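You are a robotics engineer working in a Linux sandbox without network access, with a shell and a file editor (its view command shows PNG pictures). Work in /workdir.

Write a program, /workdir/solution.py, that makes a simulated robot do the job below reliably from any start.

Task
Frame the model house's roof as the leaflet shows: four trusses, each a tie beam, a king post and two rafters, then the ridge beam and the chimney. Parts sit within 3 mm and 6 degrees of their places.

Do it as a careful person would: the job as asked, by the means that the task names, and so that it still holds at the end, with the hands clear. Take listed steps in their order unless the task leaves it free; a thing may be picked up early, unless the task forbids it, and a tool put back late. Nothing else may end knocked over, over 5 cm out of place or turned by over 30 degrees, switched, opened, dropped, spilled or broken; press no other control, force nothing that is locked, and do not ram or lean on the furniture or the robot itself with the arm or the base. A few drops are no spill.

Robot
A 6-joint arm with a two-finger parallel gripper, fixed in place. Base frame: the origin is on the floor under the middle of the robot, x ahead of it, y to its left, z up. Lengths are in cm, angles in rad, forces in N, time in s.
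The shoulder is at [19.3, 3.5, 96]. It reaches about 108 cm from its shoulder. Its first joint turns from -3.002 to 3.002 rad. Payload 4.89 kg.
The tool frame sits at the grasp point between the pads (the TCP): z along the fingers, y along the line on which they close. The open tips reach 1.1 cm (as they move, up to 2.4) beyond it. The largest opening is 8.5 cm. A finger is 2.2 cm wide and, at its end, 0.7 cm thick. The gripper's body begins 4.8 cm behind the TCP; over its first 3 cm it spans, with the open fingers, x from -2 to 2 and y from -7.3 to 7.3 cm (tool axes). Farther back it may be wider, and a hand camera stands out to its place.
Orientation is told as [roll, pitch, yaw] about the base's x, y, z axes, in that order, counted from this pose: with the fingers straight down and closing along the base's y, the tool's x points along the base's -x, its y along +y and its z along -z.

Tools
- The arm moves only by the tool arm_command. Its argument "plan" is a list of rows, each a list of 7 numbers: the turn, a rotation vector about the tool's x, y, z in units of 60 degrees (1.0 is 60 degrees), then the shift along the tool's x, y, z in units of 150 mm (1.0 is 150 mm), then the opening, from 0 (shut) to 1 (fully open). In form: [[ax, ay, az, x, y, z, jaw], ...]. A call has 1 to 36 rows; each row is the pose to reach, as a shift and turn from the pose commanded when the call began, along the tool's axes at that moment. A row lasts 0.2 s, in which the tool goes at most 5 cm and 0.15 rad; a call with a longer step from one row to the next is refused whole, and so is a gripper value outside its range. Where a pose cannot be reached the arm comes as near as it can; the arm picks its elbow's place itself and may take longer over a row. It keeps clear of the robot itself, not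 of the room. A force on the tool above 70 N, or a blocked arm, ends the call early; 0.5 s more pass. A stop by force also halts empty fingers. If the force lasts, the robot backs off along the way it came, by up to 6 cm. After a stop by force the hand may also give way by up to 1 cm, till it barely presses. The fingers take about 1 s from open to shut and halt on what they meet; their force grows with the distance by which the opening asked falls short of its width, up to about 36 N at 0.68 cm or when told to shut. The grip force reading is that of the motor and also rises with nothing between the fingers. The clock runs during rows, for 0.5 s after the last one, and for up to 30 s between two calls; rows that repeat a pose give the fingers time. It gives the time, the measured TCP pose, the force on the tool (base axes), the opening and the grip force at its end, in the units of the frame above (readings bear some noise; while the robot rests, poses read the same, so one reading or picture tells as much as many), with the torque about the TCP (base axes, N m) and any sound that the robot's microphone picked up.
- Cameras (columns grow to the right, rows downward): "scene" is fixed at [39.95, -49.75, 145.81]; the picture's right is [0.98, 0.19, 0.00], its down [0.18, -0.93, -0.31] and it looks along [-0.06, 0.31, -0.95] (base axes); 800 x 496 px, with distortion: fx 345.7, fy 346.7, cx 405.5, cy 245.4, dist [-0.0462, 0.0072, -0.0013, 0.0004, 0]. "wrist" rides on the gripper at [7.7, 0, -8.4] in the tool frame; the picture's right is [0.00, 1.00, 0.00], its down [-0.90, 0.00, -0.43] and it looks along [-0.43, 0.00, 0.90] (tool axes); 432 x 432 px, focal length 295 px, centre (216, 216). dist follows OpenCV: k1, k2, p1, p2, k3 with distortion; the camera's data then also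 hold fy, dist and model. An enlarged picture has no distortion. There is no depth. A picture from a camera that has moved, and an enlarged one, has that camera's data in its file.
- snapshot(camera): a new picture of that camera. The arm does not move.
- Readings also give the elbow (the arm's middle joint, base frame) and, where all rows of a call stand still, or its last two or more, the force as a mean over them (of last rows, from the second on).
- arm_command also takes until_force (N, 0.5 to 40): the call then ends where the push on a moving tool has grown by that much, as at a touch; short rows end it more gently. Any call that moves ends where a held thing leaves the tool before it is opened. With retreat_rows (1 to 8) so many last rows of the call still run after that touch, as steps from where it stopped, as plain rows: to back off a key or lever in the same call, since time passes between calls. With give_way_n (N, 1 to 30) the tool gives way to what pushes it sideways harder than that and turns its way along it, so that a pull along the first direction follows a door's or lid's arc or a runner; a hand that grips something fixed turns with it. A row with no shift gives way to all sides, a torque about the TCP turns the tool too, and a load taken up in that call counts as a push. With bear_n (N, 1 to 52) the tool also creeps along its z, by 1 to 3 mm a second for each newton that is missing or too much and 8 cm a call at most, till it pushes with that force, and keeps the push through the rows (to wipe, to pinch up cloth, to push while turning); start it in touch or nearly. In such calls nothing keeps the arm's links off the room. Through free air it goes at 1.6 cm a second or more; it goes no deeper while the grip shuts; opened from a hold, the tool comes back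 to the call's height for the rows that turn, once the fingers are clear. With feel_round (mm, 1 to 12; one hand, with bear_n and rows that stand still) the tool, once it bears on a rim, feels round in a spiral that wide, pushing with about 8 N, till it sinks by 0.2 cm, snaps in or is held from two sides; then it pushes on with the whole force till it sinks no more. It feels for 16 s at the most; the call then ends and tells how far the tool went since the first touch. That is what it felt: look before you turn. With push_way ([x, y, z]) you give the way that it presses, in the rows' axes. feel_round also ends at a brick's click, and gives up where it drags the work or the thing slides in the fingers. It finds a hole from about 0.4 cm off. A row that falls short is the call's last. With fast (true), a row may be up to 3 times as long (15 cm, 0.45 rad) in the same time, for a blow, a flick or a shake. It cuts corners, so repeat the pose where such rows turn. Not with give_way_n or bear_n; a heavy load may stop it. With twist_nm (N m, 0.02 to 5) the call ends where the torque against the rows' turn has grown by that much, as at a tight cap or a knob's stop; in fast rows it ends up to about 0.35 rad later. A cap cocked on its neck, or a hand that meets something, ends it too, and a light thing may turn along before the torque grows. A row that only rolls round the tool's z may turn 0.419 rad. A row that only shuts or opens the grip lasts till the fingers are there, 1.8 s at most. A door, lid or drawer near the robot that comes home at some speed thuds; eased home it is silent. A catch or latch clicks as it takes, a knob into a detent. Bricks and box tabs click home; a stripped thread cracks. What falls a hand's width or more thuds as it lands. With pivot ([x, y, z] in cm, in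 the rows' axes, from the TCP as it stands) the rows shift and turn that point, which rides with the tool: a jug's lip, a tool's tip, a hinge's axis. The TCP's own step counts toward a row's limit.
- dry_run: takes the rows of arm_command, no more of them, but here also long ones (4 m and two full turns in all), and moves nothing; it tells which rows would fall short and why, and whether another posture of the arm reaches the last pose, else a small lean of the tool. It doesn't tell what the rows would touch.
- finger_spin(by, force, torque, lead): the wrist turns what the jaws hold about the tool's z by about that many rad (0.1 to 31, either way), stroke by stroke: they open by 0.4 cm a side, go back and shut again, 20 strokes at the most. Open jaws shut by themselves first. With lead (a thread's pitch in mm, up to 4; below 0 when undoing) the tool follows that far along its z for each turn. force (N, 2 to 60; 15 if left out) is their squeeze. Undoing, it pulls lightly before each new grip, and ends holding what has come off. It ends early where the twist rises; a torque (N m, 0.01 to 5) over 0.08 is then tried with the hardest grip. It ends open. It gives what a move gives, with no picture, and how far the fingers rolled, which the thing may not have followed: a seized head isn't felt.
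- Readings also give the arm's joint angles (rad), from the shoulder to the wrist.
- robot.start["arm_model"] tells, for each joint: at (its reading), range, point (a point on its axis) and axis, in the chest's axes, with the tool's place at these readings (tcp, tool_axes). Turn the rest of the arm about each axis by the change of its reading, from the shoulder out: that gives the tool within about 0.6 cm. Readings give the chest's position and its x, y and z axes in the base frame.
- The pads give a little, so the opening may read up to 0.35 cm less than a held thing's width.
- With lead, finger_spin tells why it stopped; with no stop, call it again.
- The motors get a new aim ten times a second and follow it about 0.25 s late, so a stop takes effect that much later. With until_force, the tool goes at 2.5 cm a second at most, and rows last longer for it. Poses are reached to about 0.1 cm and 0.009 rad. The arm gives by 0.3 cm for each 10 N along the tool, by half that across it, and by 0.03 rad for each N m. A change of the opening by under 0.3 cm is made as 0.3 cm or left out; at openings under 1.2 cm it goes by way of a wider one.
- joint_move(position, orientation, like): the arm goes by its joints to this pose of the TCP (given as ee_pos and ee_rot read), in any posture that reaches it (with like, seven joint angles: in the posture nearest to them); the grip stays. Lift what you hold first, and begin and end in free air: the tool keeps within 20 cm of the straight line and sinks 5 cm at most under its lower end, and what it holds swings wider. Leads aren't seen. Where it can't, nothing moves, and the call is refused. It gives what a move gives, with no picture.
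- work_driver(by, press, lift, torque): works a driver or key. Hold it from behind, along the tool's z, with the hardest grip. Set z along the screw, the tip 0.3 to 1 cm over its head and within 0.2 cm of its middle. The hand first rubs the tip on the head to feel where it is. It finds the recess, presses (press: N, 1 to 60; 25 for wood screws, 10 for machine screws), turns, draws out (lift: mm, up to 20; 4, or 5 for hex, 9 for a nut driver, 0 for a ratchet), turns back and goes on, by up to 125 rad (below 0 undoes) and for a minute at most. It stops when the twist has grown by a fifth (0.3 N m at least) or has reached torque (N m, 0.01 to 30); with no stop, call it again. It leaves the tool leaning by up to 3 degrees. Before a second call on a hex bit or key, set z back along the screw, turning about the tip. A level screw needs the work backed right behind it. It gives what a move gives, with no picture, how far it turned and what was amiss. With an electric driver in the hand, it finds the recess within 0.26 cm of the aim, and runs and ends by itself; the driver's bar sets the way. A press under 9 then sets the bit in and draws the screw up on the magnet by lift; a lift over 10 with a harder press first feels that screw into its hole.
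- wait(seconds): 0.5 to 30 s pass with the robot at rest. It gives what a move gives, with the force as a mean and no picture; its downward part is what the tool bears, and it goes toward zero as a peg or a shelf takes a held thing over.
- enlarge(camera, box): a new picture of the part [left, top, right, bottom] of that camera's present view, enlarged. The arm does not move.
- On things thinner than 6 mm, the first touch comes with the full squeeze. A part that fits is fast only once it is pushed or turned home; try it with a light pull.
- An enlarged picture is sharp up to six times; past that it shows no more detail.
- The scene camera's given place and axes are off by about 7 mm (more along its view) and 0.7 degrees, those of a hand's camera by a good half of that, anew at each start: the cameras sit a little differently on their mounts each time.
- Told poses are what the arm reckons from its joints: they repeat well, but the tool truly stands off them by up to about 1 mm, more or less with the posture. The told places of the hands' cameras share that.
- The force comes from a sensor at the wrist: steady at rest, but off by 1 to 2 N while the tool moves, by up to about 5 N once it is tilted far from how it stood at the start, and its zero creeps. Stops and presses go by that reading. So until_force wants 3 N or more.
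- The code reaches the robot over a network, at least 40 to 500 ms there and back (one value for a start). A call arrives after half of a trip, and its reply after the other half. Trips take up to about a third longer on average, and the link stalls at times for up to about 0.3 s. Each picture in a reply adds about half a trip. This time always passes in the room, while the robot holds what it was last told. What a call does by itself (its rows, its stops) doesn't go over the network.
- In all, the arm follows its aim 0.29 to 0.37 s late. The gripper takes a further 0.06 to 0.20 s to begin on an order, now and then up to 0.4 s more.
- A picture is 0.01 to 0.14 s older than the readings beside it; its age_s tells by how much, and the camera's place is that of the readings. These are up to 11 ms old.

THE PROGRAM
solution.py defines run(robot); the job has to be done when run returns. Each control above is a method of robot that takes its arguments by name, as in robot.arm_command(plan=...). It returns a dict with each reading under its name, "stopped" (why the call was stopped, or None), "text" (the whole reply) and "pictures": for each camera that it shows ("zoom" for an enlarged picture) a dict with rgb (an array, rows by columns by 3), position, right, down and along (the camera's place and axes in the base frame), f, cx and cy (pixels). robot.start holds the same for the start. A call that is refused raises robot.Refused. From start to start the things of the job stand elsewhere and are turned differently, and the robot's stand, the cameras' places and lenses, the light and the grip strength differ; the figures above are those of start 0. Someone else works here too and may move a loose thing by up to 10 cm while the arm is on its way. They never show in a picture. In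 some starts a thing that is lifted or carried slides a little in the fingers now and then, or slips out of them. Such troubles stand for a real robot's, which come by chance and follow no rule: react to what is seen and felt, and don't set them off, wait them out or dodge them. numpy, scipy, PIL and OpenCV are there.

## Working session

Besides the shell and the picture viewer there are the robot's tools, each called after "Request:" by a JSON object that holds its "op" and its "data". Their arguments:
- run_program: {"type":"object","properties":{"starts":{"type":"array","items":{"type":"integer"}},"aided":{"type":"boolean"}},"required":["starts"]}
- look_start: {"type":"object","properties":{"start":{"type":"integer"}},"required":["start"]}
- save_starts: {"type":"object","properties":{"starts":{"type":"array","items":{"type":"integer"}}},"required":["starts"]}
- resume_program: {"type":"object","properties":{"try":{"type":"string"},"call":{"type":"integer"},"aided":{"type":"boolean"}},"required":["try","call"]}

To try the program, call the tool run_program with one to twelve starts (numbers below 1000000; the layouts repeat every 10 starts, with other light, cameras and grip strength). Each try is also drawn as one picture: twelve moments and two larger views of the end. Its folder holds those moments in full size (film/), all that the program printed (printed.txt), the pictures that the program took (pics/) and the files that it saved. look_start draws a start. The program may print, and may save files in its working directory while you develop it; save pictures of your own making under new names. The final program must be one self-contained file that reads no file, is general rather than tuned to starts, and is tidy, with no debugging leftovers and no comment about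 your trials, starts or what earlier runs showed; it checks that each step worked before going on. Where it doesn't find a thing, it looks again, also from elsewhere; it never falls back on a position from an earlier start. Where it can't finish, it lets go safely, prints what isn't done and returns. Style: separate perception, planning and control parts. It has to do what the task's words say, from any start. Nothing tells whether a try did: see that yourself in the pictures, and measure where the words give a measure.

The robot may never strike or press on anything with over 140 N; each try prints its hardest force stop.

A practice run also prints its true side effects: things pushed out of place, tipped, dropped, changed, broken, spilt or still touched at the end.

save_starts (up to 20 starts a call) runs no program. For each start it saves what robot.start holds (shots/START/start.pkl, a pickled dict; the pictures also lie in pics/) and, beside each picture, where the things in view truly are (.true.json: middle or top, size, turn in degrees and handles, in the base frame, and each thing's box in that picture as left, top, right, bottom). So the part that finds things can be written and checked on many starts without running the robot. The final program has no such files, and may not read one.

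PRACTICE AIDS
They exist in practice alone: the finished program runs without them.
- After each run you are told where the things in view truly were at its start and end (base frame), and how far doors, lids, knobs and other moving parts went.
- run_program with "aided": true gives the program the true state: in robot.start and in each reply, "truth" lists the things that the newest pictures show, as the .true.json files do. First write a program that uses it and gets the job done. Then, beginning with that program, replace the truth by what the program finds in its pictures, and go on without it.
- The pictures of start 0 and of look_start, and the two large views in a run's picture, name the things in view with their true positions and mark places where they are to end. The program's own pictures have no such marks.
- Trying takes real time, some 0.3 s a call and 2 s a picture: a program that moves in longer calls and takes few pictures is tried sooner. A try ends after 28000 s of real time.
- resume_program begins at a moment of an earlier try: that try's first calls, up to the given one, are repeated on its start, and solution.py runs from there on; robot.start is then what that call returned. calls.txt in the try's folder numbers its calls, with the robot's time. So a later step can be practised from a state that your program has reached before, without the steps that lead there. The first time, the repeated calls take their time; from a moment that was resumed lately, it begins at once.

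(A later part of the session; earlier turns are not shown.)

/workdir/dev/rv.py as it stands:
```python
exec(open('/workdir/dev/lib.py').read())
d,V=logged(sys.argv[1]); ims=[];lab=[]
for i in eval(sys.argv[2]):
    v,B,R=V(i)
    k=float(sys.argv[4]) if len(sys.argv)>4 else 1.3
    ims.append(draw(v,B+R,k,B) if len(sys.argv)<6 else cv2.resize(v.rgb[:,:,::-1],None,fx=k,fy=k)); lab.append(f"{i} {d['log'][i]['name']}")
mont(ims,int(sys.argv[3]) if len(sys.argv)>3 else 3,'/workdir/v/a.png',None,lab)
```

View /workdir/v/a.png

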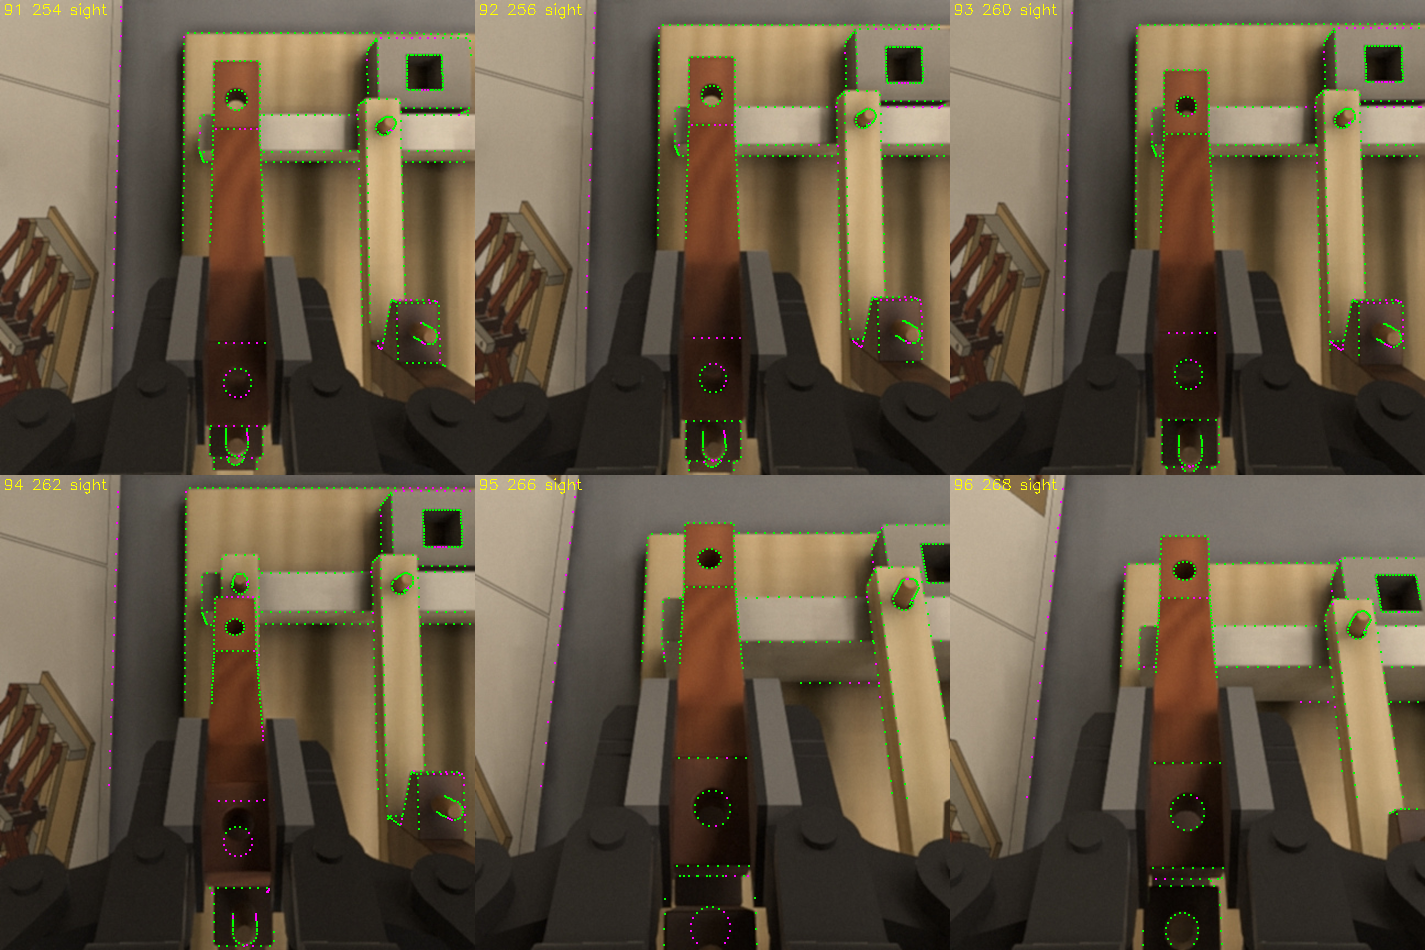

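```bash
cd /workdir; export OMP_NUM_THREADS=1 OPENBLAS_NUM_THREADS=1; python3 dev/rv.py 019_start1 "(104,105,106,107,108,109)" 3 1.0; dev/lg 019_start25 120 131; dev/lg 019_start25 270 365 | grep -v -e tell_apart -e examine -e route | tail -48
```

```text
[120] sight pic 49 load 0.88 slid [0.07 -0.07] 0.0 house 0.84 [0.02 0.01] off [-0.11 0. 0.01] [0.1 0. 0.2]
[121] grip 3.0 gap 2.97 0.1 F [0.4, -0.9, -0.4]
[123] follow pic 50 tie True 0.95 False [63.03 44.94 79.84][-0. 0.1 -46.3] moved [-0.02 -0.01 0.07][-0. 0. -0.]
[123] ENTER tie beam 3 True [-0.13 0. 0.09][0. 0. 0.2]
[123] route tie [101.4 18. 74.6] 4.5 [(1.4, 3.0, 'house', 'lean 15 camz 0.26')] 0.1s
[123] TAKE tie [101.35 18.03 74.57][-0. -0. 37.3] tip [-1.6 0. -0.2] lean 15 camz 0.26
[125] tell_apart 0.11 
[125] follow pic 51 tie True 0.89 True [101.19 17.93 74.57][-0. -0. 37.3] moved [-0.19 0.02 0.][-0. 0. 0.]
[128] grip 0 gap 1.4 41.3 F [0.1, -0.7, 0.0]
[129] !!! Trying again: a tie did not come free.
[130] grip 3.0 gap 3.01 0.2 F [-0.3, -0.2, -0.5]
[298] sight pic 110 load 0.96 slid [0.04 -0.03] -0.0 house 0.81 [-0.17 0.03] off [0.26 0.01 4.14] [-0.1 0.1 0.6]
[300] sight pic 111 load 0.95 slid [0.02 -0.03] -0.0 house 0.85 [-0.03 0.03] off [0.17 -0.03 3.72] [-0.1 -0.1 0.4]
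[301] send 12 [5] False off [0.11 -0.18 2.29] 0.009 F [1.7, -1.4, -1.5] M [0.15, -0.08, 0.23] gap 1.36 stopped in row 3: the force on the tool changed by as much a 
[302] press False twist 0.07 dF [-0.2 0.6 2.5] short [0.11 -0.16 2.86]
[303] send 3 [20] False off [-0.1 -0.02 0.92] 0.029 F [1.2, -0.9, 4.3] M [-0.03, -0.28, 0.17] gap 1.36 stopped in row 3: the force on the tool changed by as much a 
[304] sight pic 112 load 0.92 slid [0.02 -0.02] -0.3 house 0.82 [-0.01 -0.02] off [0.2 -0.11 3.5] [0.6 -2.7 1.]
[306] sight pic 113 load 0.99 slid [0.01 -0.] 0.1 house 0.82 [-0. -0.01] off [0.2 -0.11 3.52] [0.8 -2.7 1.1]
[307] send 11 [5] False off [0.01 -0.23 2.13] 0.053 F [2.2, -0.7, 0.7] M [0.09, -0.15, 0.26] gap 1.36 stopped in row 3: the force on the tool changed by as much a 
[308] press False twist 0.03 dF [-0.5 -0.5 1.9] short [0.03 -0.2 2.75]
[309] send 3 [20] False off [-0.07 -0.02 0.6] 0.014 F [-0.4, -0.7, 20.5] M [-0.53, -0.75, 0.15] gap 1.47 [] 
[311] send 5 [20] False off [0.19 0.02 -0.71] 0.034 F [1.9, -1.1, -2.3] M [0.18, -0.07, 0.23] gap 1.36 [] 
[317] !!! Trying again: the house may have moved.
[317] PUT holder
[319] sight pic 118 load 0.93 slid [0.13 0.47] -34.5 holder 0.94 [-0.09 0.09] off [-0.61 0.15 4.87] [0.3 -29.1 -19.]
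[319] !!! Trying again: the hand has no room to put the rafter down.
[319] PUT house
[321] sight pic 119 load 1.02 slid [0.02 -0.01] -0.0 house 0.68 [-0.02 -0.25] off [0.02 0.32 4.94] [0.1 -0.2 -0.2]
[323] sight pic 120 load 1.02 slid [-0. -0.01] -0.1 house 0.43 [-0.03 -0.07] off [0.1 0.02 2.51] [0.1 -0.2 -0.2]
[325] press False twist 0.01 dF [0.2 0.5 1.3] short [-0. -0.03 0.32]
[327] sight pic 121 load 1.03 slid [0. -0.] 0.0 house 0.44 [0.01 0.09] off [-0.01 -0.16 3.24] [0.1 -0.1 -0.1]
[329] sight pic 122 load 1.02 slid [-0. -0.] -0.1 house 0.42 [-0.02 -0.07] off [0.03 0.15 2.54] [-0.1 0.4 -0.4]
[331] press False twist 0.04 dF [0.6 -0.1 1.4] short [-0.03 -0.03 0.31]
[333] sight pic 123 load 1.03 slid [0. -0.] 0.0 house 0.56 [0.01 0.04] off [-0.02 -0.14 3.29] [-0. 0.2 0.3]
[335] sight pic 124 load 1.03 slid [-0. 0.] -0.0 house 0.47 [-0.03 -0.05] off [0.03 0.07 2.48] [0.2 -0.3 -0.2]
[337] press False twist 0.06 dF [0.5 0.1 1.] short [0.06 0.01 0.31]
[338] send 2 [8.0, 3.0, [-0.7433067059233837, -0.5406108870459426, 0.39399874331871676]] False off [0.14 -0.25 -2.04] 0.014 F [1.2, -0.2, -0.1] M [0.02, -0.15, 0.11] gap 
[339] press False twist 0.13 dF [-0.2 -0.9 -1.6] short [0.21 -0.18 0.03]
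[340] sight pic 125 load 1.01 slid [-0. -0.] 0.1 house 0.71 [0.22 -0.06] off [0.04 0.09 -0.11] [0.1 -0.5 0.]
[341] grip 2.95 gap 2.9 0.1 F [0.8, -1.1, -1.8]
[343] follow pic 126 rafter True 0.88 False [50.97 53.06 79.62][-172.4 87.2 -40.9] moved [0.12 -0.06 0.04][2.2 2.4 -0.2]
[343] TAKE rafter [50.97 53.06 79.62][-172.4 87.2 -40.9] tip [0.4 -1. -0.3] lean 66 camz 0.71
[345] follow pic 127 rafter True 0.98 False [50.98 53.09 79.64][-176.4 87. -42.9] moved [-0.02 -0.03 0.02][-1.9 0.2 0.1]
[348] grip 0 gap 1.36 40.7 F [1.2, -0.9, -1.5]
[349] PUT rafter 1 on the chimney's side
[352] sight pic 128 load 0.99 slid [0.01 -0.05] -0.0 house 0.86 [-0.08 0.13] off [0.12 -0.12 4.2] [0.2 0.2 0.1]
[354] sight pic 129 load 0.96 slid [0.03 -0.04] -0.1 house 0.86 [-0.01 0.] off [0.1 -0.1 3.73] [0. 0.2 0.1]
[355] send 12 [5] False off [-0.02 -0.17 2.3] 0.006 F [1.9, -0.9, -0.5] M [0.18, -0.15, 0.22] gap 1.36 stopped in row 3: the force on the tool changed by as much a 
[356] press False twist 0.01 dF [-0.4 -0.1 2.7] short [-0.1 -0.15 2.82]
[358] sight pic 130 load 0.49 slid [0.12 -0.02] 30.0 house 0.59 [-0.01 0.] off [0.02 -0.17 3.11] [17.2 -1.7 -24.7]
[358] !!! Trying again: the hand has no room to put the rafter down.
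[358] PUT holder
[359] send 5 [] False off [0.36 -0.07 -0.57] 0.035 F [1.8, -0.5, -1.9] M [0.12, -0.06, 0.17] gap 1.36 [] 
[359] !!! Trying again: the arm stopped on its way.
[359] PUT holder
[363] sight pic 131 load 0.92 slid [-0.1 -0.06] -30.4 holder 0.98 [-0.03 -0.01] off [-0.09 -0.09 5.14] [0.4 -25.7 -16.3]
[363] !!! Trying again: the hand has no room to put the rafter down.
[363] PUT house
[365] sight pic 132 load 1.02 slid [0.01 -0.] 0.1 house 0.79 [0.16 -0.12] off [-0.13 0.12 5.03] [0. -0.3 0.2]
```

View /workdir/v/a.png

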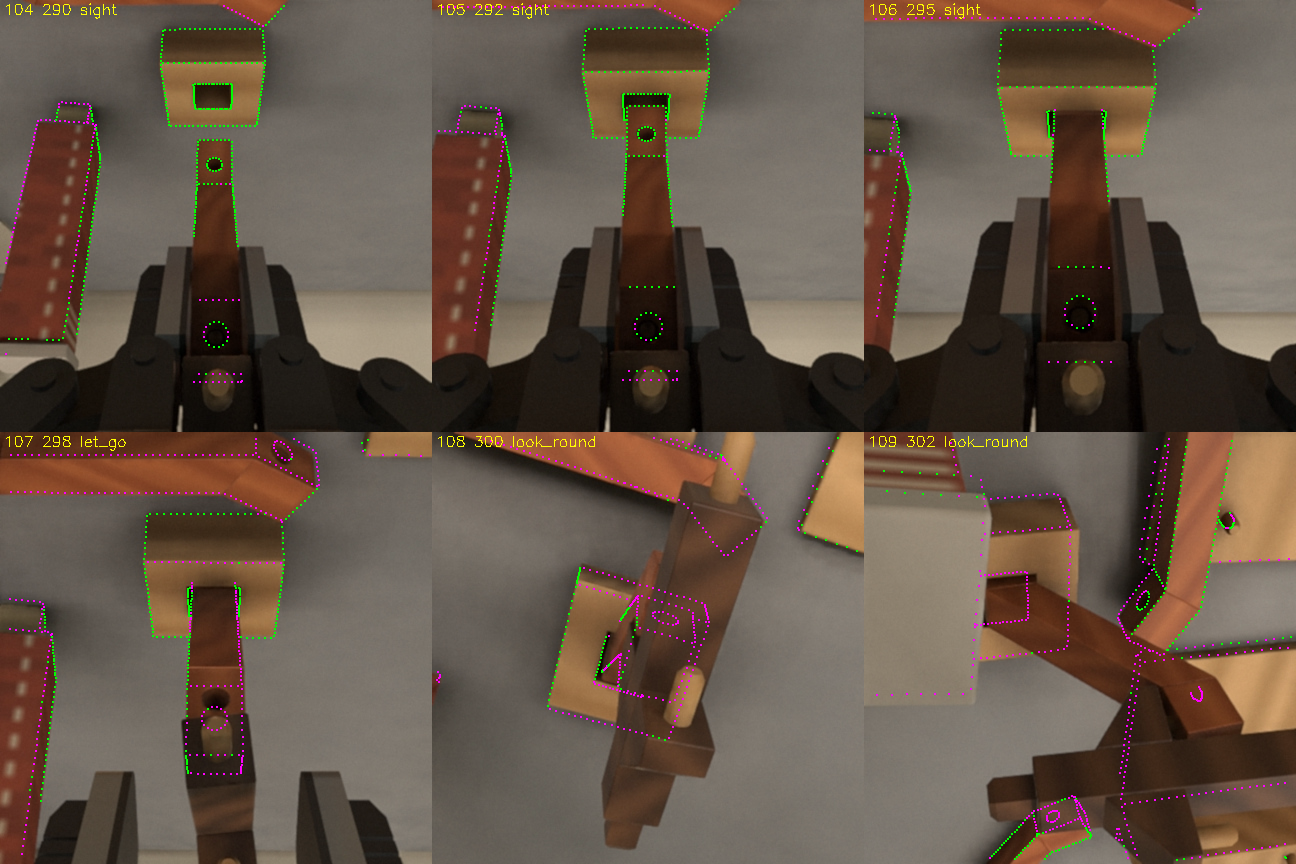

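```bash
cd /workdir; dev/lg 019_start17 376 420 150| grep -v -e tell_apart -e examine | head -42; echo ======; dev/lg 019_start9 330 373 150 | grep -v -e tell_apart -e examine | head -34;  dev/lg 019_start9 612 620 200 | grep -v -e tell_apart -e examine | head -8
```

```text
[377] follow pic 138 rafter True 0.94 False [32.44 58.02 79.79][-104.5 -89.7 151.] moved [-0.02 -0.06 -0.08][-0.5 -0.5 -0.3]
[377] route rafter [32.4 58. 79.8] 5.7 [(1.4, 3.0, 'house', 'lean 60 camz 0.87')] 0.4s
[377] TAKE rafter [32.44 58.02 79.79][-104.5 -89.7 151.] tip [3.3 0. -2.1] lean 30 camz -0.50
[379] follow pic 139 rafter True 0.95 False [32.37 58.14 79.89][-40.3 -89.9 86.8] moved [0.1 0.13 -0.03][-0. 0.2 -0.2]
[382] grip 0 gap 1.39 30.9 F [-0.3, 0.4, 1.4]
[383] PUT rafter 4 on the chimney's side
[385] sight pic 140 load 1.02 slid [-0.08 -0.] 0.1 house 0.90 [-0.06 0.] off [0.06 -0.04 4.1] [0.3 0.2 -0.1]
[387] sight pic 141 load 1.03 slid [-0.02 0.01] 0.2 house 0.91 [-0.01 -0.03] off [-0.01 0.06 1.67] [0.3 -0.1 -0.1]
[389] press True twist 0.02 dF [0. 0. 0.1] short [0.02 0.02 -0.03]
[390] press False twist 0.00 dF [0.3 -0.2 1.7] short [-0. -0.01 0.55]
[391] sight pic 142 load 1.03 slid [0.02 -0.03] -0.2 house 0.92 [-0. -0.] off [0.01 0. 0.39] [-0.2 -0.1 0.1]
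[393] sight pic 143 load 1.04 slid [-0. 0.02] 0.1 house 0.90 [-0. 0.02] off [-0. -0.02 2.51] [-0.2 -0.2 -0.3]
[395] sight pic 144 load 1.03 slid [-0. -0.] 0.0 house 0.90 [0.01 0.] off [-0.04 0.01 1.62] [0. 0.2 0.2]
[396] press True twist 0.11 dF [-0.5 -1.1 0.5] short [-0.03 0.01 0.04]
[397] press False twist 0.15 dF [-0.1 0.7 0.4] short [-0.05 0.01 0.55]
[398] sight pic 145 load 1.02 slid [0.01 -0.02] -0.2 house 0.91 [-0.03 -0.] off [-0.02 -0.03 0.36] [-0. 0. 0.]
[400] sight pic 146 load 1.04 slid [0.01 -0.01] -0.0 house 0.78 [0.03 -0.01] off [-0.04 0.05 2.55] [0.1 0.1 0.]
[402] sight pic 147 load 1.03 slid [-0.02 0.01] 0.7 house 0.90 [-0. 0.01] off [-0.01 -0. 1.83] [0. -1.1 0.3]
[403] press True twist 0.31 dF [0.4 -0.9 -2.] short [-0.01 -0.01 -0.03]
[405] sight pic 148 load 1.04 slid [-0.01 0.01] 0.1 house 0.92 [-0.01 -0.01] off [0.04 -0.02 2.35] [-0.1 0.5 -0.4]
[407] sight pic 149 load 1.04 slid [-0. 0.01] 0.0 house 0.90 [0.01 -0.] off [0.03 -0.01 1.64] [-0.1 0.4 -0.3]
[409] press True twist 0.08 dF [0.4 0. 0.4] short [-0.01 -0.01 0.]
[410] press False twist 0.10 dF [0.1 0.1 0.6] short [-0.01 0.01 0.53]
[411] sight pic 150 load 1.03 slid [0.01 -0.02] -0.2 house 0.91 [-0. 0.01] off [0. -0.02 0.36] [0.1 0.1 -0.1]
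[413] sight pic 151 load 1.03 slid [0. -0.03] 0.1 house 0.78 [-0.03 0.01] off [0.15 -0.05 2.43] [0. 0.1 0.1]
[415] sight pic 152 load 1.04 slid [0. 0.02] 0.2 house 0.86 [-0.03 -0.01] off [-0.11 0.02 1.99] [0. -0.6 0.1]
[417] press True twist 0.02 dF [0.4 -0.3 0.1] short [-0.03 0.02 -0.1]
[418] press False twist 0.05 dF [-0.1 1. 0.7] short [-0.03 0.02 0.65]
[419] sight pic 153 load 0.99 slid [0.01 -0.02] -0.1 house 0.92 [0.01 0.01] off [-0.06 -0.02 0.35] [-0.1 0.3 -0.1]
[420] !!! Trying again: the rafter does not go into its place.
[420] route rafter [42. 58.9 85.6] 5.1 [(1.4, 0.0, 'house', 'lean 59 camz 0.86')] 0.1s
[420] PUT rafter 4 on the chimney's side
======
[331] grip 0 gap 1.44 43.4 F [-0.1, 0.3, 1.5]
[332] PUT rafter 4 on the chimney's side
[334] sight pic 118 load 1.03 slid [-0.03 0.01] 0.1 house 0.92 [-0.12 0.03] off [0.14 -0.08 4.11] [-0. 0.1 0.4]
[336] sight pic 119 load 1.04 slid [-0.02 0.02] 0.3 house 0.92 [0.01 -0.01] off [-0.09 -0.06 1.76] [-0.1 -0.2 -0.2]
[338] press True twist 0.05 dF [-1.2 -1.7 3.5] short [-0.02 0. 0.15]
[339] press True twist 0.10 dF [-0.5 -1. 8.] short [-0.03 -0.02 0.49]
[340] sight pic 120 load 1.02 slid [0.01 -0.02] -0.1 house 0.94 [-0.01 0.01] off [0.01 -0.03 0.29] [0.1 -0. 0.3]
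[342] sight pic 121 load 1.04 slid [-0.01 0.02] 0.2 house 0.93 [-0.03 0.01] off [0.08 -0.02 2.36] [0. 0.2 0.3]
[344] sight pic 122 load 1.03 slid [0. 0.] 0.0 house 0.93 [0.01 -0.02] off [-0.01 0.08 1.63] [0.1 -0. 0.3]
[346] press True twist 0.05 dF [-1.2 -1.3 -0.1] short [-0.02 -0.02 -0.15]
[347] press True twist 0.06 dF [-0.9 -1.7 10.1] short [-0.03 -0.03 0.45]
[348] sight pic 123 load 1.01 slid [0. -0.01] -0.1 house 0.94 [0.02 -0.] off [-0.02 -0.06 0.28] [0.2 -0.3 -0.2]
[350] sight pic 124 load 1.04 slid [0.02 -0.02] -0.1 house 0.85 [0. 0.01] off [-0.04 -0.03 2.36] [0.1 0.2 -0.2]
[352] sight pic 125 load 1.04 slid [-0.01 0.02] 0.2 house 0.93 [-0.01 -0.02] off [0.04 0.02 1.52] [0.1 0.1 -0.3]
[354] press True twist 0.02 dF [-0.8 -0.1 0.2] short [-0.05 -0. -0.11]
[355] press False twist 0.06 dF [-0.6 0.4 1.2] short [-0.05 0.01 0.49]
[356] sight pic 126 load 1.04 slid [-0. 0.01] -0.0 house 0.94 [-0.02 0.01] off [-0.01 -0.03 0.3] [0.3 -0.3 0.2]
[358] sight pic 127 load 1.04 slid [0.01 -0.04] -0.1 house 0.84 [0.01 0.] off [-0.05 0.01 2.42] [-0.1 0.1 0.1]
[360] sight pic 128 load 1.04 slid [0.01 -0.] 0.4 house 0.85 [-0.01 -0.03] off [0.09 0.04 1.94] [0.1 -0.8 0.2]
[362] press True twist 0.00 dF [0.1 -0.4 0.3] short [0. 0. -0.07]
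[363] press False twist 0.02 dF [-0.2 0.1 2.] short [0. 0. 0.52]
[364] sight pic 129 load 1.04 slid [-0.01 0.01] 0.1 house 0.94 [0.01 0.03] off [-0.04 -0.02 0.3] [0.1 -0.1 0.1]
[366] sight pic 130 load 1.04 slid [-0.01 0.02] 0.2 house 0.82 [-0. -0.03] off [-0.03 -0.02 2.5] [0.1 -0.2 0.3]
[368] sight pic 131 load 1.04 slid [-0. 0.] 0.5 house 0.94 [0. 0.01] off [0.03 0.04 1.67] [-0.2 -0.4 -0.1]
[370] press True twist 0.05 dF [0.2 -0.4 0.2] short [0.03 -0.03 -0.07]
[371] press True twist 0.12 dF [-0.8 -2.5 10.] short [0.01 -0.04 0.52]
[372] sight pic 132 load 1.04 slid [-0. -0.02] -0.0 house 0.93 [-0.02 -0.] off [0.04 -0.04 0.36] [0.1 -0.3 -0.1]
[373] !!! Trying again: the rafter does not go into its place.
[373] route rafter [55.3 65.7 85.4] 5.0 [(1.4, 0.0, 'house', 'lean 58 camz 0.85')] 0.1s
[373] PUT rafter 4 on the chimney's side
[612] follow pic 215 rafter True 0.93 False [39.06 89.78 78.75][16.2 -88.1 118.4] moved [0.2 -0.06 -0.1][-0.4 1.8 -0.6]
[612] route rafter [39.1 89.8 78.8] 4.8 [(1.4, 3.0, 'house', 'lean 60 camz 0.87')] 0.2s
[612] TAKE rafter [39.06 89.78 78.75][16.2 -88.1 118.4] tip [-1.2 0. -0.6] lean 28 camz -0.47
[614] follow pic 216 rafter True 0.96 False [38.9 89.69 78.75][2.5 -88. 132.5] moved [-0. 0.18 -0.05][0.4 0.1 0.5]
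[617] grip 0 gap 1.41 44.0 F [0.9, 0.1, 1.5]
[618] PUT rafter 2 on the far side
[619] send 35 [] False off [-8.7 26.22 6.74] 2.107 F [-0.2, 0.5, 0.1] M [-0.13, -0.02, -0.01] gap 0.0 stopped in row 14: the held thing left the tool; the command 
[619] !!! Trying again: the arm stopped on its way.
```

```bash
cd /workdir; ls; wc -l src/* dev/*.py; cat dev/build.sh; cat src/00_head* src/10_geometry* src/20_kit*
```

```text
dev
pics
runs
shots
solution.py
src
start0
v
    17 src/00_head.py
   200 src/10_geometry.py
   202 src/20_kit.py
   203 src/30_fit.py
   196 src/32_find.py
   316 src/34_scene.py
   186 src/40_motion.py
   243 src/50_plan.py
    93 src/60_control.py
   113 src/70_survey.py
   208 src/80_job.py
    57 dev/basic.py
    10 dev/det.py
    26 dev/dims.py
    12 dev/f1.py
    17 dev/f2.py
    45 dev/f3.py
    26 dev/f4.py
    87 dev/fitcore.py
    21 dev/g1.py
    11 dev/g2.py
    68 dev/lib.py
     4 dev/load.py
    39 dev/models_param.py
    14 dev/mont.py
    16 dev/ortho.py
     7 dev/rv.py
     6 dev/see.py
     9 dev/sub.py
    19 dev/survey_run.py
    17 dev/t.py
    11 dev/t2.py
    13 dev/t3.py
    93 dev/tail.py
    24 dev/x1.py
    19 dev/x2.py
    65 dev/x_common.py
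    13 dev/x_lag.py
  2726 total
#!/bin/bash
# dev/build.sh [extra files]: joins the sources (and a development tail) into solution.py
cd /workdir && cat src/*.py "$@" > solution.py && python3 -c "import ast;ast.parse(open('solution.py').read())" && wc -l solution.py
"""Frames the model house's roof in the leaflet's order.

Four tie beams, four king posts, the four rafters on the chimney's side, the other four, the ridge
beam and the chimney. A part that lies the wrong way for its place is first stood in a square socket
and taken anew.

The file runs from geometry and the kit's drawings over perception, planning and control to the job
itself. Lengths are in cm, angles in rad. A pose is a 4 x 4 matrix.
"""
import functools
import itertools

import cv2
import numpy as np
from scipy.spatial import ConvexHull, cKDTree
from scipy.spatial.transform import Rotation


# ======================================================================================================
# Geometry
# ======================================================================================================

X, Y, Z = np.eye(3)
DEG = np.pi / 180
inv = np.linalg.inv


def unit(v):
    v = np.asarray(v, float)
    return v / np.maximum(np.linalg.norm(v, axis=-1, keepdims=True), 1e-12)


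def pose(rotation=np.eye(3), position=(0, 0, 0)):
    T = np.eye(4)
    T[:3, :3], T[:3, 3] = rotation, position
    return T


def shift(*position):
    return pose(position=np.ravel(position))


def turn(axis, angle=1.0):
    return pose(cv2.Rodrigues(np.asarray(axis, float) * angle)[0])


def frame(y, z, position=(0, 0, 0)):
    """The pose with this z axis whose y axis lies as near to y as it can."""
    z = unit(z)
    x = unit(np.cross(y, z))
    return pose(np.column_stack([x, np.cross(z, x), z]), position)


def apply(T, points):
    return np.asarray(points, float) @ T[:3, :3].T + T[:3, 3]


def rotation_vector(T):
    return Rotation.from_matrix(T[:3, :3]).as_rotvec()


def apart(A, B):
    """Distance and angle between two poses."""
    cosine = (np.trace(A[:3, :3].T @ B[:3, :3]) - 1) / 2
    return np.linalg.norm(A[:3, 3] - B[:3, 3]), np.arccos(np.clip(cosine, -1, 1))


def blend(A, B, share):
    return pose((A @ turn(rotation_vector(inv(A) @ B), share))[:3, :3], A[:3, 3] + share * (B[:3, 3] - A[:3, 3]))


def box(x0, x1, y0, y1, z0, z1):
    return np.array(list(itertools.product((x0, x1), (y0, y1), (z0, z1))), float)


def prism(outline, half_width):
    """An outline in the x-z plane, drawn out along y."""
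    return np.array([(x, y, z) for x, z in outline for y in (-half_width, half_width)], float)


def rings(x, y, levels, sides=20):
    """A round, upright solid through circles given as (radius, height)."""
    angles = np.arange(sides) * 2 * np.pi / sides
    return np.array([(x + r * np.cos(a), y + r * np.sin(a), z) for r, z in levels for a in angles])


def scattered(points, count):
    """So many of the points, each as far as can be from those before it."""
    distance, chosen = np.linalg.norm(points - points.mean(0), axis=1), []
    for _ in range(count):
        chosen.append(points[distance.argmax()])
        to_last = np.linalg.norm(points - chosen[-1], axis=1)
        distance = np.minimum(distance, to_last) if len(chosen) > 1 else to_last
    return np.array(chosen)


def faces_of(points):
    """Planes (n, d) of a convex hull, with n . p + d <= 0 inside, and its edges as (i, j, n1, n2)."""
    hull = ConvexHull(points)
    edges = {}
    for a, neighbours in enumerate(hull.neighbors):
        for b in neighbours:
            if hull.equations[a, :3] @ hull.equations[b, :3] < 0.9999:
                ends = tuple(sorted(set(hull.simplices[a]) & set(hull.simplices[b])))
                edges[ends] = (*ends, hull.equations[a, :3], hull.equations[b, :3])
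    first = np.unique(np.round(hull.equations, 5) + 0.0, axis=0, return_index=True)[1]
    return hull.equations[first], [edges[key] for key in sorted(edges)]


def steps(a, b, spacing):
    """Evenly spaced points between two points, the ends left out."""
    count = int(np.ceil(np.linalg.norm(b - a) / spacing))
    return a + np.outer((np.arange(count) + 0.5) / count, b - a)


class Shape:
    """A rigid body made of convex blocks and round pegs, with the rims of holes drawn on its faces.

    blocks and pegs are lists of corner points; a rim is (closed outline, normal of its face).
    """

    def __init__(self, blocks, pegs=(), rims=(), spacing=0.23):
        self.hulls = [np.asarray(points, float) for points in (*blocks, *pegs)]
        self.block_count = len(blocks)
        described = [faces_of(points) for points in self.hulls]
        self.planes = [planes for planes, _ in described]
        self.corners = np.vstack(self.hulls)
        self.centre = (self.corners.min(0) + self.corners.max(0)) / 2
        self.radius = np.linalg.norm(self.corners - self.centre, axis=1).max()
        self.balls = np.array([(*p.mean(0), np.linalg.norm(p - p.mean(0), axis=1).max()) for p in self.hulls])
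        self.thickness = np.array([np.ptp(points, axis=0).min() for points in self.hulls])
        self._sample_edges(described, rims, spacing)
        self._sample_surface(described)

    def depth(self, points, skip=None):
        """About the distance of points from the body; below zero inside."""
        found = [(points @ planes[:, :3].T + planes[:, 3]).max(1) for k, planes in enumerate(self.planes) if k != skip]
        return np.min(found, axis=0) if found else np.full(len(points), np.inf)

    def _exposed(self, k, point, normal, other):
        """The normal of the surface that truly meets an edge of block k where a neighbour hides its own."""
        for j, planes in enumerate(self.planes[:self.block_count]):
            height = planes[:, :3] @ point + planes[:, 3]
            through = planes[np.abs(height) < 0.01, :3]
            if j != k and height.max() < 0.01 and len(through) and (through @ normal).min() < -0.99:
                beside = through[(through @ normal > -0.99) & (through @ other > 0.3)]
                return beside[0] if len(beside) else -normal
        return normal

    def _sample_edges(self, described, rims, spacing):
        rows = []
        for k, (points, (_, edges)) in enumerate(zip(self.hulls, described)):
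            is_peg = k >= self.block_count
            for i, j, n1, n2 in edges:
                along = unit(points[j] - points[i])
                for p in steps(points[i], points[j], 0.13 if is_peg else spacing):
                    if is_peg:
                        if p[2] > points[:, 2].min() + 0.01:
                            rows.append((*p, *along, *n1, *n2, PEG, k))
                        continue
                    m1, m2 = self._exposed(k, p, n1, n2), self._exposed(k, p, n2, n1)
                    if m1 @ m2 < 0.99:
                        rows.append((*p, *along, *m1, *m2, CORNER, k))
        for outline, normal in rims:
            for a, b in zip(outline, np.roll(outline, -1, axis=0)):
                rows += [(*p, *unit(b - a), *normal, *normal, RIM, 0) for p in steps(a, b, 0.13)]
        self._edges = np.array(rows)
        self.keep_edges(slice(None))

    def keep_edges(self, which):
        self._edges = self._edges[which]
        self.edge_points, self.edge_along, self.edge_n1, self.edge_n2 = np.split(self._edges[:, :12], 4, axis=1)
        self.edge_kind, self.edge_hull = self._edges[:, 12:].astype(int).T

    def _sample_surface(self, described):
        found, spacing = [], max(0.35, self.radius / 45)
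        for k, (points, (planes, edges)) in enumerate(zip(self.hulls, described)):
            if k >= self.block_count:
                low, high = points.min(0), points.max(0)
                cloud = rings(*(low + high)[:2] / 2, [((high - low)[0] / 2, z) for z in
                                                      np.arange(high[2], low[2], -spacing)], 6)
            else:
                grid = np.stack(np.meshgrid(*[np.arange(a + 0.05, b, spacing) for a, b in
                                              zip(points.min(0), points.max(0))]), -1).reshape(-1, 3)
                height = grid @ planes[:, :3].T + planes[:, 3]
                nearest, below = height.argmax(1), height.max(1)
                skin = (grid - below[:, None] * planes[nearest, :3])[(below < 0) & (below > -spacing)]
                cloud = np.vstack([points, skin, *[steps(points[i], points[j], spacing) for i, j, _, _ in edges]])
            found.append(cloud[self.depth(cloud, skip=k) > -0.02])
        self.surface = np.vstack(found)

    def meet(self, k, eye, rays, inset=0.0):
        """How far along each ray from the eye, in the body's own frame, hull k begins; infinite where it is missed."""
        planes = self.planes[k]
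        rate = rays @ planes[:, :3].T
        meet = -(planes[:, :3] @ eye + planes[:, 3] + inset) / np.where(np.abs(rate) < 1e-9, 1e-9, rate)
        enter = np.where(rate <= -1e-9, meet, 0).max(-1)
        return np.where(enter < np.where(rate > -1e-9, meet, np.inf).min(-1), enter, np.inf)

    def hides(self, T, eye, points):
        """Which of the points this body, standing at T, hides from the eye."""
        back = inv(T)
        eye, points = apply(back, eye), apply(back, points)
        length = np.linalg.norm(points - eye, axis=1)
        rays = (points - eye) / length[:, None]
        to_balls = self.balls[:, :3] - eye
        reach = rays @ to_balls.T
        near = ((to_balls ** 2).sum(1) - reach ** 2 < self.balls[:, 3] ** 2) & (reach - self.balls[:, 3] < length[:, None])
        hidden = np.zeros(len(points), bool)
        for k in np.flatnonzero(near.any(0)):
            which = np.flatnonzero(near[:, k])
            hidden[which] |= self.meet(k, eye, rays[which], 0.015) < length[which] - 0.03
        return hidden


CORNER, PEG, RIM = range(3)


# ======================================================================================================
# The kit: what its pieces look like, how they can rest and where they belong
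# ======================================================================================================

TRUSS_Y = (-9.0, -3.0, 3.0, 9.0)
BASE_TOP, WALL_X, WALL_TOP, WALL_DOWEL_TOP = 1.2, 9.2, 5.2, 7.7
TIE_TOP, RIDGE_HEIGHT = WALL_TOP + 1.4, 1.7
SOCKET_X, SOCKET_TOP, HOLDER_TOP, SOCKET_DEPTH = -12.4, 3.2, 2.0, 2.0
POST_TENON, POST_ARM_TOP, POST_ARM_X, POST_TOP = 1.2, 4.75, 1.8, 8.5
POST_PITCH, STAND_TOP, RACK_PLATE = 4.7, 1.8, 0.6
RAFTER_END, RAFTER_TOP, RAFTER_BLOCK = 4.775, 2.6, 1.6
FOOT_KNEE, HEAD_KNEE = RAFTER_END - 2.1, -RAFTER_END + 1.85
FOOT_HOLE, HEAD_HOLE = RAFTER_END - 1.2, -RAFTER_END + 0.95
RAFTER_RISE = 2 * RAFTER_TOP - RAFTER_BLOCK
RAFTER_SLOPE = np.arctan2(RAFTER_RISE, FOOT_KNEE - HEAD_KNEE)
CHIMNEY_TENON = 1.95
LEAFLET_DEPTH = 14.6


def dowel(x, y, z0, z1, radius=0.27):
    return rings(x, y, [(radius, z0), (radius, z1 - 0.2), (radius - 0.1, z1)])


def round_hole(x, z, side, radius=0.32):
    return rings(x, 0, [(radius, z)], 16), side * Z


def square_hole(x, z, side, half):
    return np.array([(x + a * half, b * half, z) for a, b in ((-1, -1), (1, -1), (1, 1), (-1, 1))]), side * Z


def house_shape():
    """Origin on the table midway between the walls; the chimney's socket lies towards -x."""
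    walls = [box(x - 0.8, x + 0.8, -10.5, 10.5, BASE_TOP, WALL_TOP) for x in (-WALL_X, WALL_X)]
    socket = box(SOCKET_X - 1.7, SOCKET_X + 1.7, -2.2, 2.2, BASE_TOP, SOCKET_TOP)
    dowels = [dowel(x, y, WALL_TOP, WALL_DOWEL_TOP) for x in (-WALL_X, WALL_X) for y in TRUSS_Y]
    return Shape([box(-15, 11.5, -11.5, 11.5, 0, BASE_TOP), *walls, socket], dowels,
                 [square_hole(SOCKET_X, SOCKET_TOP, 1, 0.84)], 0.37)


def tie_shape():
    rims = [rim for s in (1, -1) for rim in (round_hole(-WALL_X, 0.7 * s, s, 0.31), round_hole(WALL_X, 0.7 * s, s, 0.31),
                                             square_hole(0, 0.7 * s, s, 0.41))]
    return Shape([box(-10.4, 10.4, -0.7, 0.7, -0.7, 0.7)], rims=rims, spacing=0.37)


def ridge_shape():
    rims = [round_hole(x, RIDGE_HEIGHT / 2 * s, s, 0.33) for s in (1, -1) for x in TRUSS_Y]
    return Shape([box(-10.8, 10.8, -0.75, 0.75, -RIDGE_HEIGHT / 2, RIDGE_HEIGHT / 2)], rims=rims, spacing=0.37)


def post_shape():
    """Origin at the end of the tenon; the arms reach along x."""
    arms = [prism([(0.74 * s, 2.8), (2.7 * s, 4.1), (2.7 * s, POST_ARM_TOP), (0.74 * s, POST_ARM_TOP)], 0.7)
            for s in (-1, 1)]
    dowels = [dowel(0, 0, POST_TOP, 9.8)] + [dowel(s * POST_ARM_X, 0, POST_ARM_TOP, 5.92) for s in (-1, 1)]
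    return Shape([box(-0.74, 0.74, -0.7, 0.7, POST_TENON, POST_TOP), *arms,
                  box(-0.38, 0.38, -0.38, 0.38, 0, POST_TENON)], dowels)


def rafter_shape():
    """Origin in the middle; the foot, which is the longer block, lies towards +x and -z."""
    low, high, block = -RAFTER_TOP, RAFTER_TOP, RAFTER_BLOCK
    bar = prism([(FOOT_KNEE, low), (FOOT_KNEE, low + block), (HEAD_KNEE, high), (HEAD_KNEE, high - block)], 0.7)
    rims = [round_hole(FOOT_HOLE, low, -1), round_hole(FOOT_HOLE, low + block, 1),
            round_hole(HEAD_HOLE, high, 1), round_hole(HEAD_HOLE, high - block, -1)]
    return Shape([box(FOOT_KNEE, RAFTER_END, -0.7, 0.7, low, low + block), bar,
                  box(-RAFTER_END, HEAD_KNEE, -0.7, 0.7, high - block, high)], rims=rims, spacing=0.19)


def chimney_shape():
    """Origin at the end of the tenon; the broad sides face along x."""
    return Shape([box(-1.38, 1.38, -1.78, 1.78, CHIMNEY_TENON, 12.45), box(-1.6, 1.6, -2, 2, 12.45, 13),
                  box(-0.8, 0.8, -0.8, 0.8, 0, CHIMNEY_TENON)])


def rack_shape():
    pins = [dowel(x, (i - 1.5) * POST_PITCH, z, z + 0.6, 0.2) for i in range(4) for x, z in ((-3.4, RACK_PLATE), (3.95, 4.2))]
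    return Shape([box(-5.03, 5.9, -9.5, 9.5, 0, RACK_PLATE), box(3.16, 4.75, -9.5, 9.5, RACK_PLATE, 4.2)], pins, spacing=0.37)


def stand_shape():
    return Shape([box(-3, 3, -9.5, 9.5, 0, 0.4), box(-2, 2, -9.5, 9.5, 0.4, STAND_TOP)], spacing=0.37)


def holder_shape():
    return Shape([box(-2.2, 2.2, -2.2, 2.2, 0, HOLDER_TOP)], rims=[square_hole(0, HOLDER_TOP, 1, 0.87)])


def leaflet_shape():
    """Origin in the middle of the lower edge; the sheet leans towards +x."""
    sheet = prism([(0, 0.3), (0.3, 0.15), (LEAFLET_DEPTH + 0.3, 27.85), (LEAFLET_DEPTH, 28)], 21)
    return Shape([sheet, box(0.4, LEAFLET_DEPTH, -21, 21, 0, 0.3)], spacing=0.8)


SHAPES = {"house": house_shape(), "tie": tie_shape(), "ridge": ridge_shape(), "post": post_shape(),
          "rafter": rafter_shape(), "chimney": chimney_shape(), "rack": rack_shape(), "stand": stand_shape(),
          "holder": holder_shape(), "leaflet": leaflet_shape()}
COUNTS = {"house": 1, "leaflet": 1, "chimney": 1, "post": 4, "stand": 1, "rack": 2, "holder": 1, "tie": 4, "ridge": 1,
          "rafter": 8}
PARTS = ("tie", "post", "rafter", "ridge", "chimney")


class Body:
    """One thing in the room, or one that rides with the hand. A built-in part has the house as its bearer."""

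    def __init__(self, kind, T, shape=None, rides=False):
        self.kind, self.T, self.shape, self.rides = kind, T, shape or SHAPES[kind], rides
        self.flat, self.merit, self.bearer = True, 1.0, None
        self.sunk, self.examined, self.views = 0.0, False, []

    @property
    def middle(self):
        return apply(self.T, self.shape.centre)


HALF_TURNS = [turn(axis, np.pi) for axis in (Z, X, Y)]
SYMMETRIES = {"tie": HALF_TURNS, "ridge": HALF_TURNS, "post": HALF_TURNS[:1], "chimney": HALF_TURNS[:1], "rafter": []}


class Place:
    """Where a part belongs, in the house's frame.

    The part goes down onto its pegs or into its hole by the depth. Joints are (point, the place of what it meets there).
    """

    def __init__(self, name, kind, T, depth, joints=()):
        self.name, self.kind, self.depth, self.joints = name, kind, depth, joints
        self.T, self.poses = T, [T] + [T @ S for S in SYMMETRIES[kind]]


def leaflet_steps():
    """The places to be filled, step by step."""
    foot_z = TIE_TOP - POST_TENON
    ties = [Place(f"tie beam {n}", "tie", shift(0, y, TIE_TOP - 0.7), WALL_DOWEL_TOP - WALL_TOP)
            for n, y in enumerate(TRUSS_Y, 1)]
    posts = [Place(f"king post {n}", "post", shift(0, y, foot_z), POST_TENON, [((0, y, TIE_TOP), tie)])
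             for n, (y, tie) in enumerate(zip(TRUSS_Y, ties), 1)]
    rafters = [[Place(f"rafter {n} on the {name} side", "rafter",
                      shift(side * (WALL_X - FOOT_HOLE), y, TIE_TOP + RAFTER_TOP) @ turn(Z, np.pi * (side < 0)), 1.2,
                      [((side * WALL_X, y, TIE_TOP), None), ((side * POST_ARM_X, y, foot_z + POST_ARM_TOP + 1), post)])
                for n, (y, post) in enumerate(zip(TRUSS_Y, posts), 1)] for side, name in ((-1, "chimney's"), (1, "far"))]
    ridge = Place("ridge beam", "ridge", shift(0, 0, foot_z + POST_TOP + RIDGE_HEIGHT / 2) @ turn(Z, np.pi / 2), 1.3,
                  [((0, y, foot_z + POST_TOP + 1), post) for y, post in zip(TRUSS_Y, posts)])
    chimney = Place("chimney", "chimney", shift(SOCKET_X, 0, SOCKET_TOP - CHIMNEY_TENON), CHIMNEY_TENON)
    return [ties, posts, *rafters, [ridge], [chimney]]


STEPS = leaflet_steps()
# How each part stands in a square socket, counted from the middle of the socket's floor.
STANDING = {"rafter": [turn(Y, -s * np.pi / 2) @ shift(s * RAFTER_END, 0, -s * (RAFTER_TOP - RAFTER_BLOCK / 2)) for s in (1, -1)],
            "tie": [turn(Y, -s * np.pi / 2) @ shift(s * 10.4, 0, 0) for s in (1, -1)],
            "ridge": [], "post": [np.eye(4)], "chimney": [np.eye(4)]}


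# The hand, in the tool frame

PAD_THICKNESS = 0.1


def fingertip(gap):
    """How far the tips reach beyond the TCP."""
    return min(2.4, 1.1 + np.sqrt(5.715 ** 2 - (gap / 2 - 0.46) ** 2) - 4.28)


def hand_boxes(gap):
    """Boxes that enclose the hand, as (pose, half sizes); those of the fingers stand on the +y side only."""
    def upright(x, y0, y1, z0, z1):
        return shift(0, (y0 + y1) / 2, (z0 + z1) / 2), np.array([x, (y1 - y0) / 2, (z1 - z0) / 2])

    def link(a, b, x, radius):
        a, b = np.r_[0, a], np.r_[0, b]
        return frame(np.cross(b - a, X), b - a, (a + b) / 2), np.array([x, radius, np.linalg.norm(b - a) / 2 + 0.7 * radius])

    side, tip = gap / 2, fingertip(gap)
    swing = np.arctan2(3.76, 4.3) - np.arcsin((side - 0.46) / 5.715)
    knuckle = (3.06 + 3.15 * np.cos(swing) + 0.41 * np.sin(swing), -8.32 + 3.15 * np.sin(swing) - 0.41 * np.cos(swing))
    heel, root = (side + 2.55, tip - 5.05), (side + 0.8, tip - 4.45)
    return [upright(1.1, side, side + 0.7, tip - 3.8, tip), upright(1.0, side + 0.7, side + 1.35, tip - 4.4, tip - 0.7),
            link(root, heel, 1.35, 0.65), link(heel, knuckle, 1.4, 0.7), link((1.27, -7.67), root, 1.95, 0.6),
            upright(2.0, -4.0, 4.0, -7.8, -4.8), upright(3.8, -4.3, 4.3, -14.2, -7.4),
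            (shift(8.2, 0, -9.5) @ turn(Y, -0.445), np.array([1.8, 1.8, 1.5])),
            (shift(-5.0, 0, -9.6), np.array([1.9, 1.9, 2.1])),
            (shift(5.4, 0, -11.0) @ turn(Y, -0.445), np.array([2.2, 0.7, 0.7]))]


@functools.lru_cache(None)
def hand_shape(gap, margin=0.1):
    corners = [apply(T, box(*np.outer(half + margin, (-1, 1)).ravel())) for T, half in hand_boxes(gap)[:6]]
    return Shape(corners + [points * (1, -1, 1) for points in corners[:5]], spacing=0.5)


def pads_shape(gap):
    """The two fingertips, with only the straight edges that frame their black gripping faces."""
    tip = fingertip(gap)
    shape = Shape([box(-1.1, 1.1, s * gap / 2, s * (gap / 2 + 0.7), tip - 3.8, tip) for s in (-1, 1)], spacing=0.1)
    x, y, z = shape.edge_points.T
    kept = (np.abs(y) < gap / 2 + 0.01) & (z > tip - 3.3) & ((np.abs(x) < 0.7) | (z < tip - 0.4))
    y += PAD_THICKNESS * np.sign(y) * (x > 1.09)
    shape.keep_edges(kept)
    return shape
```

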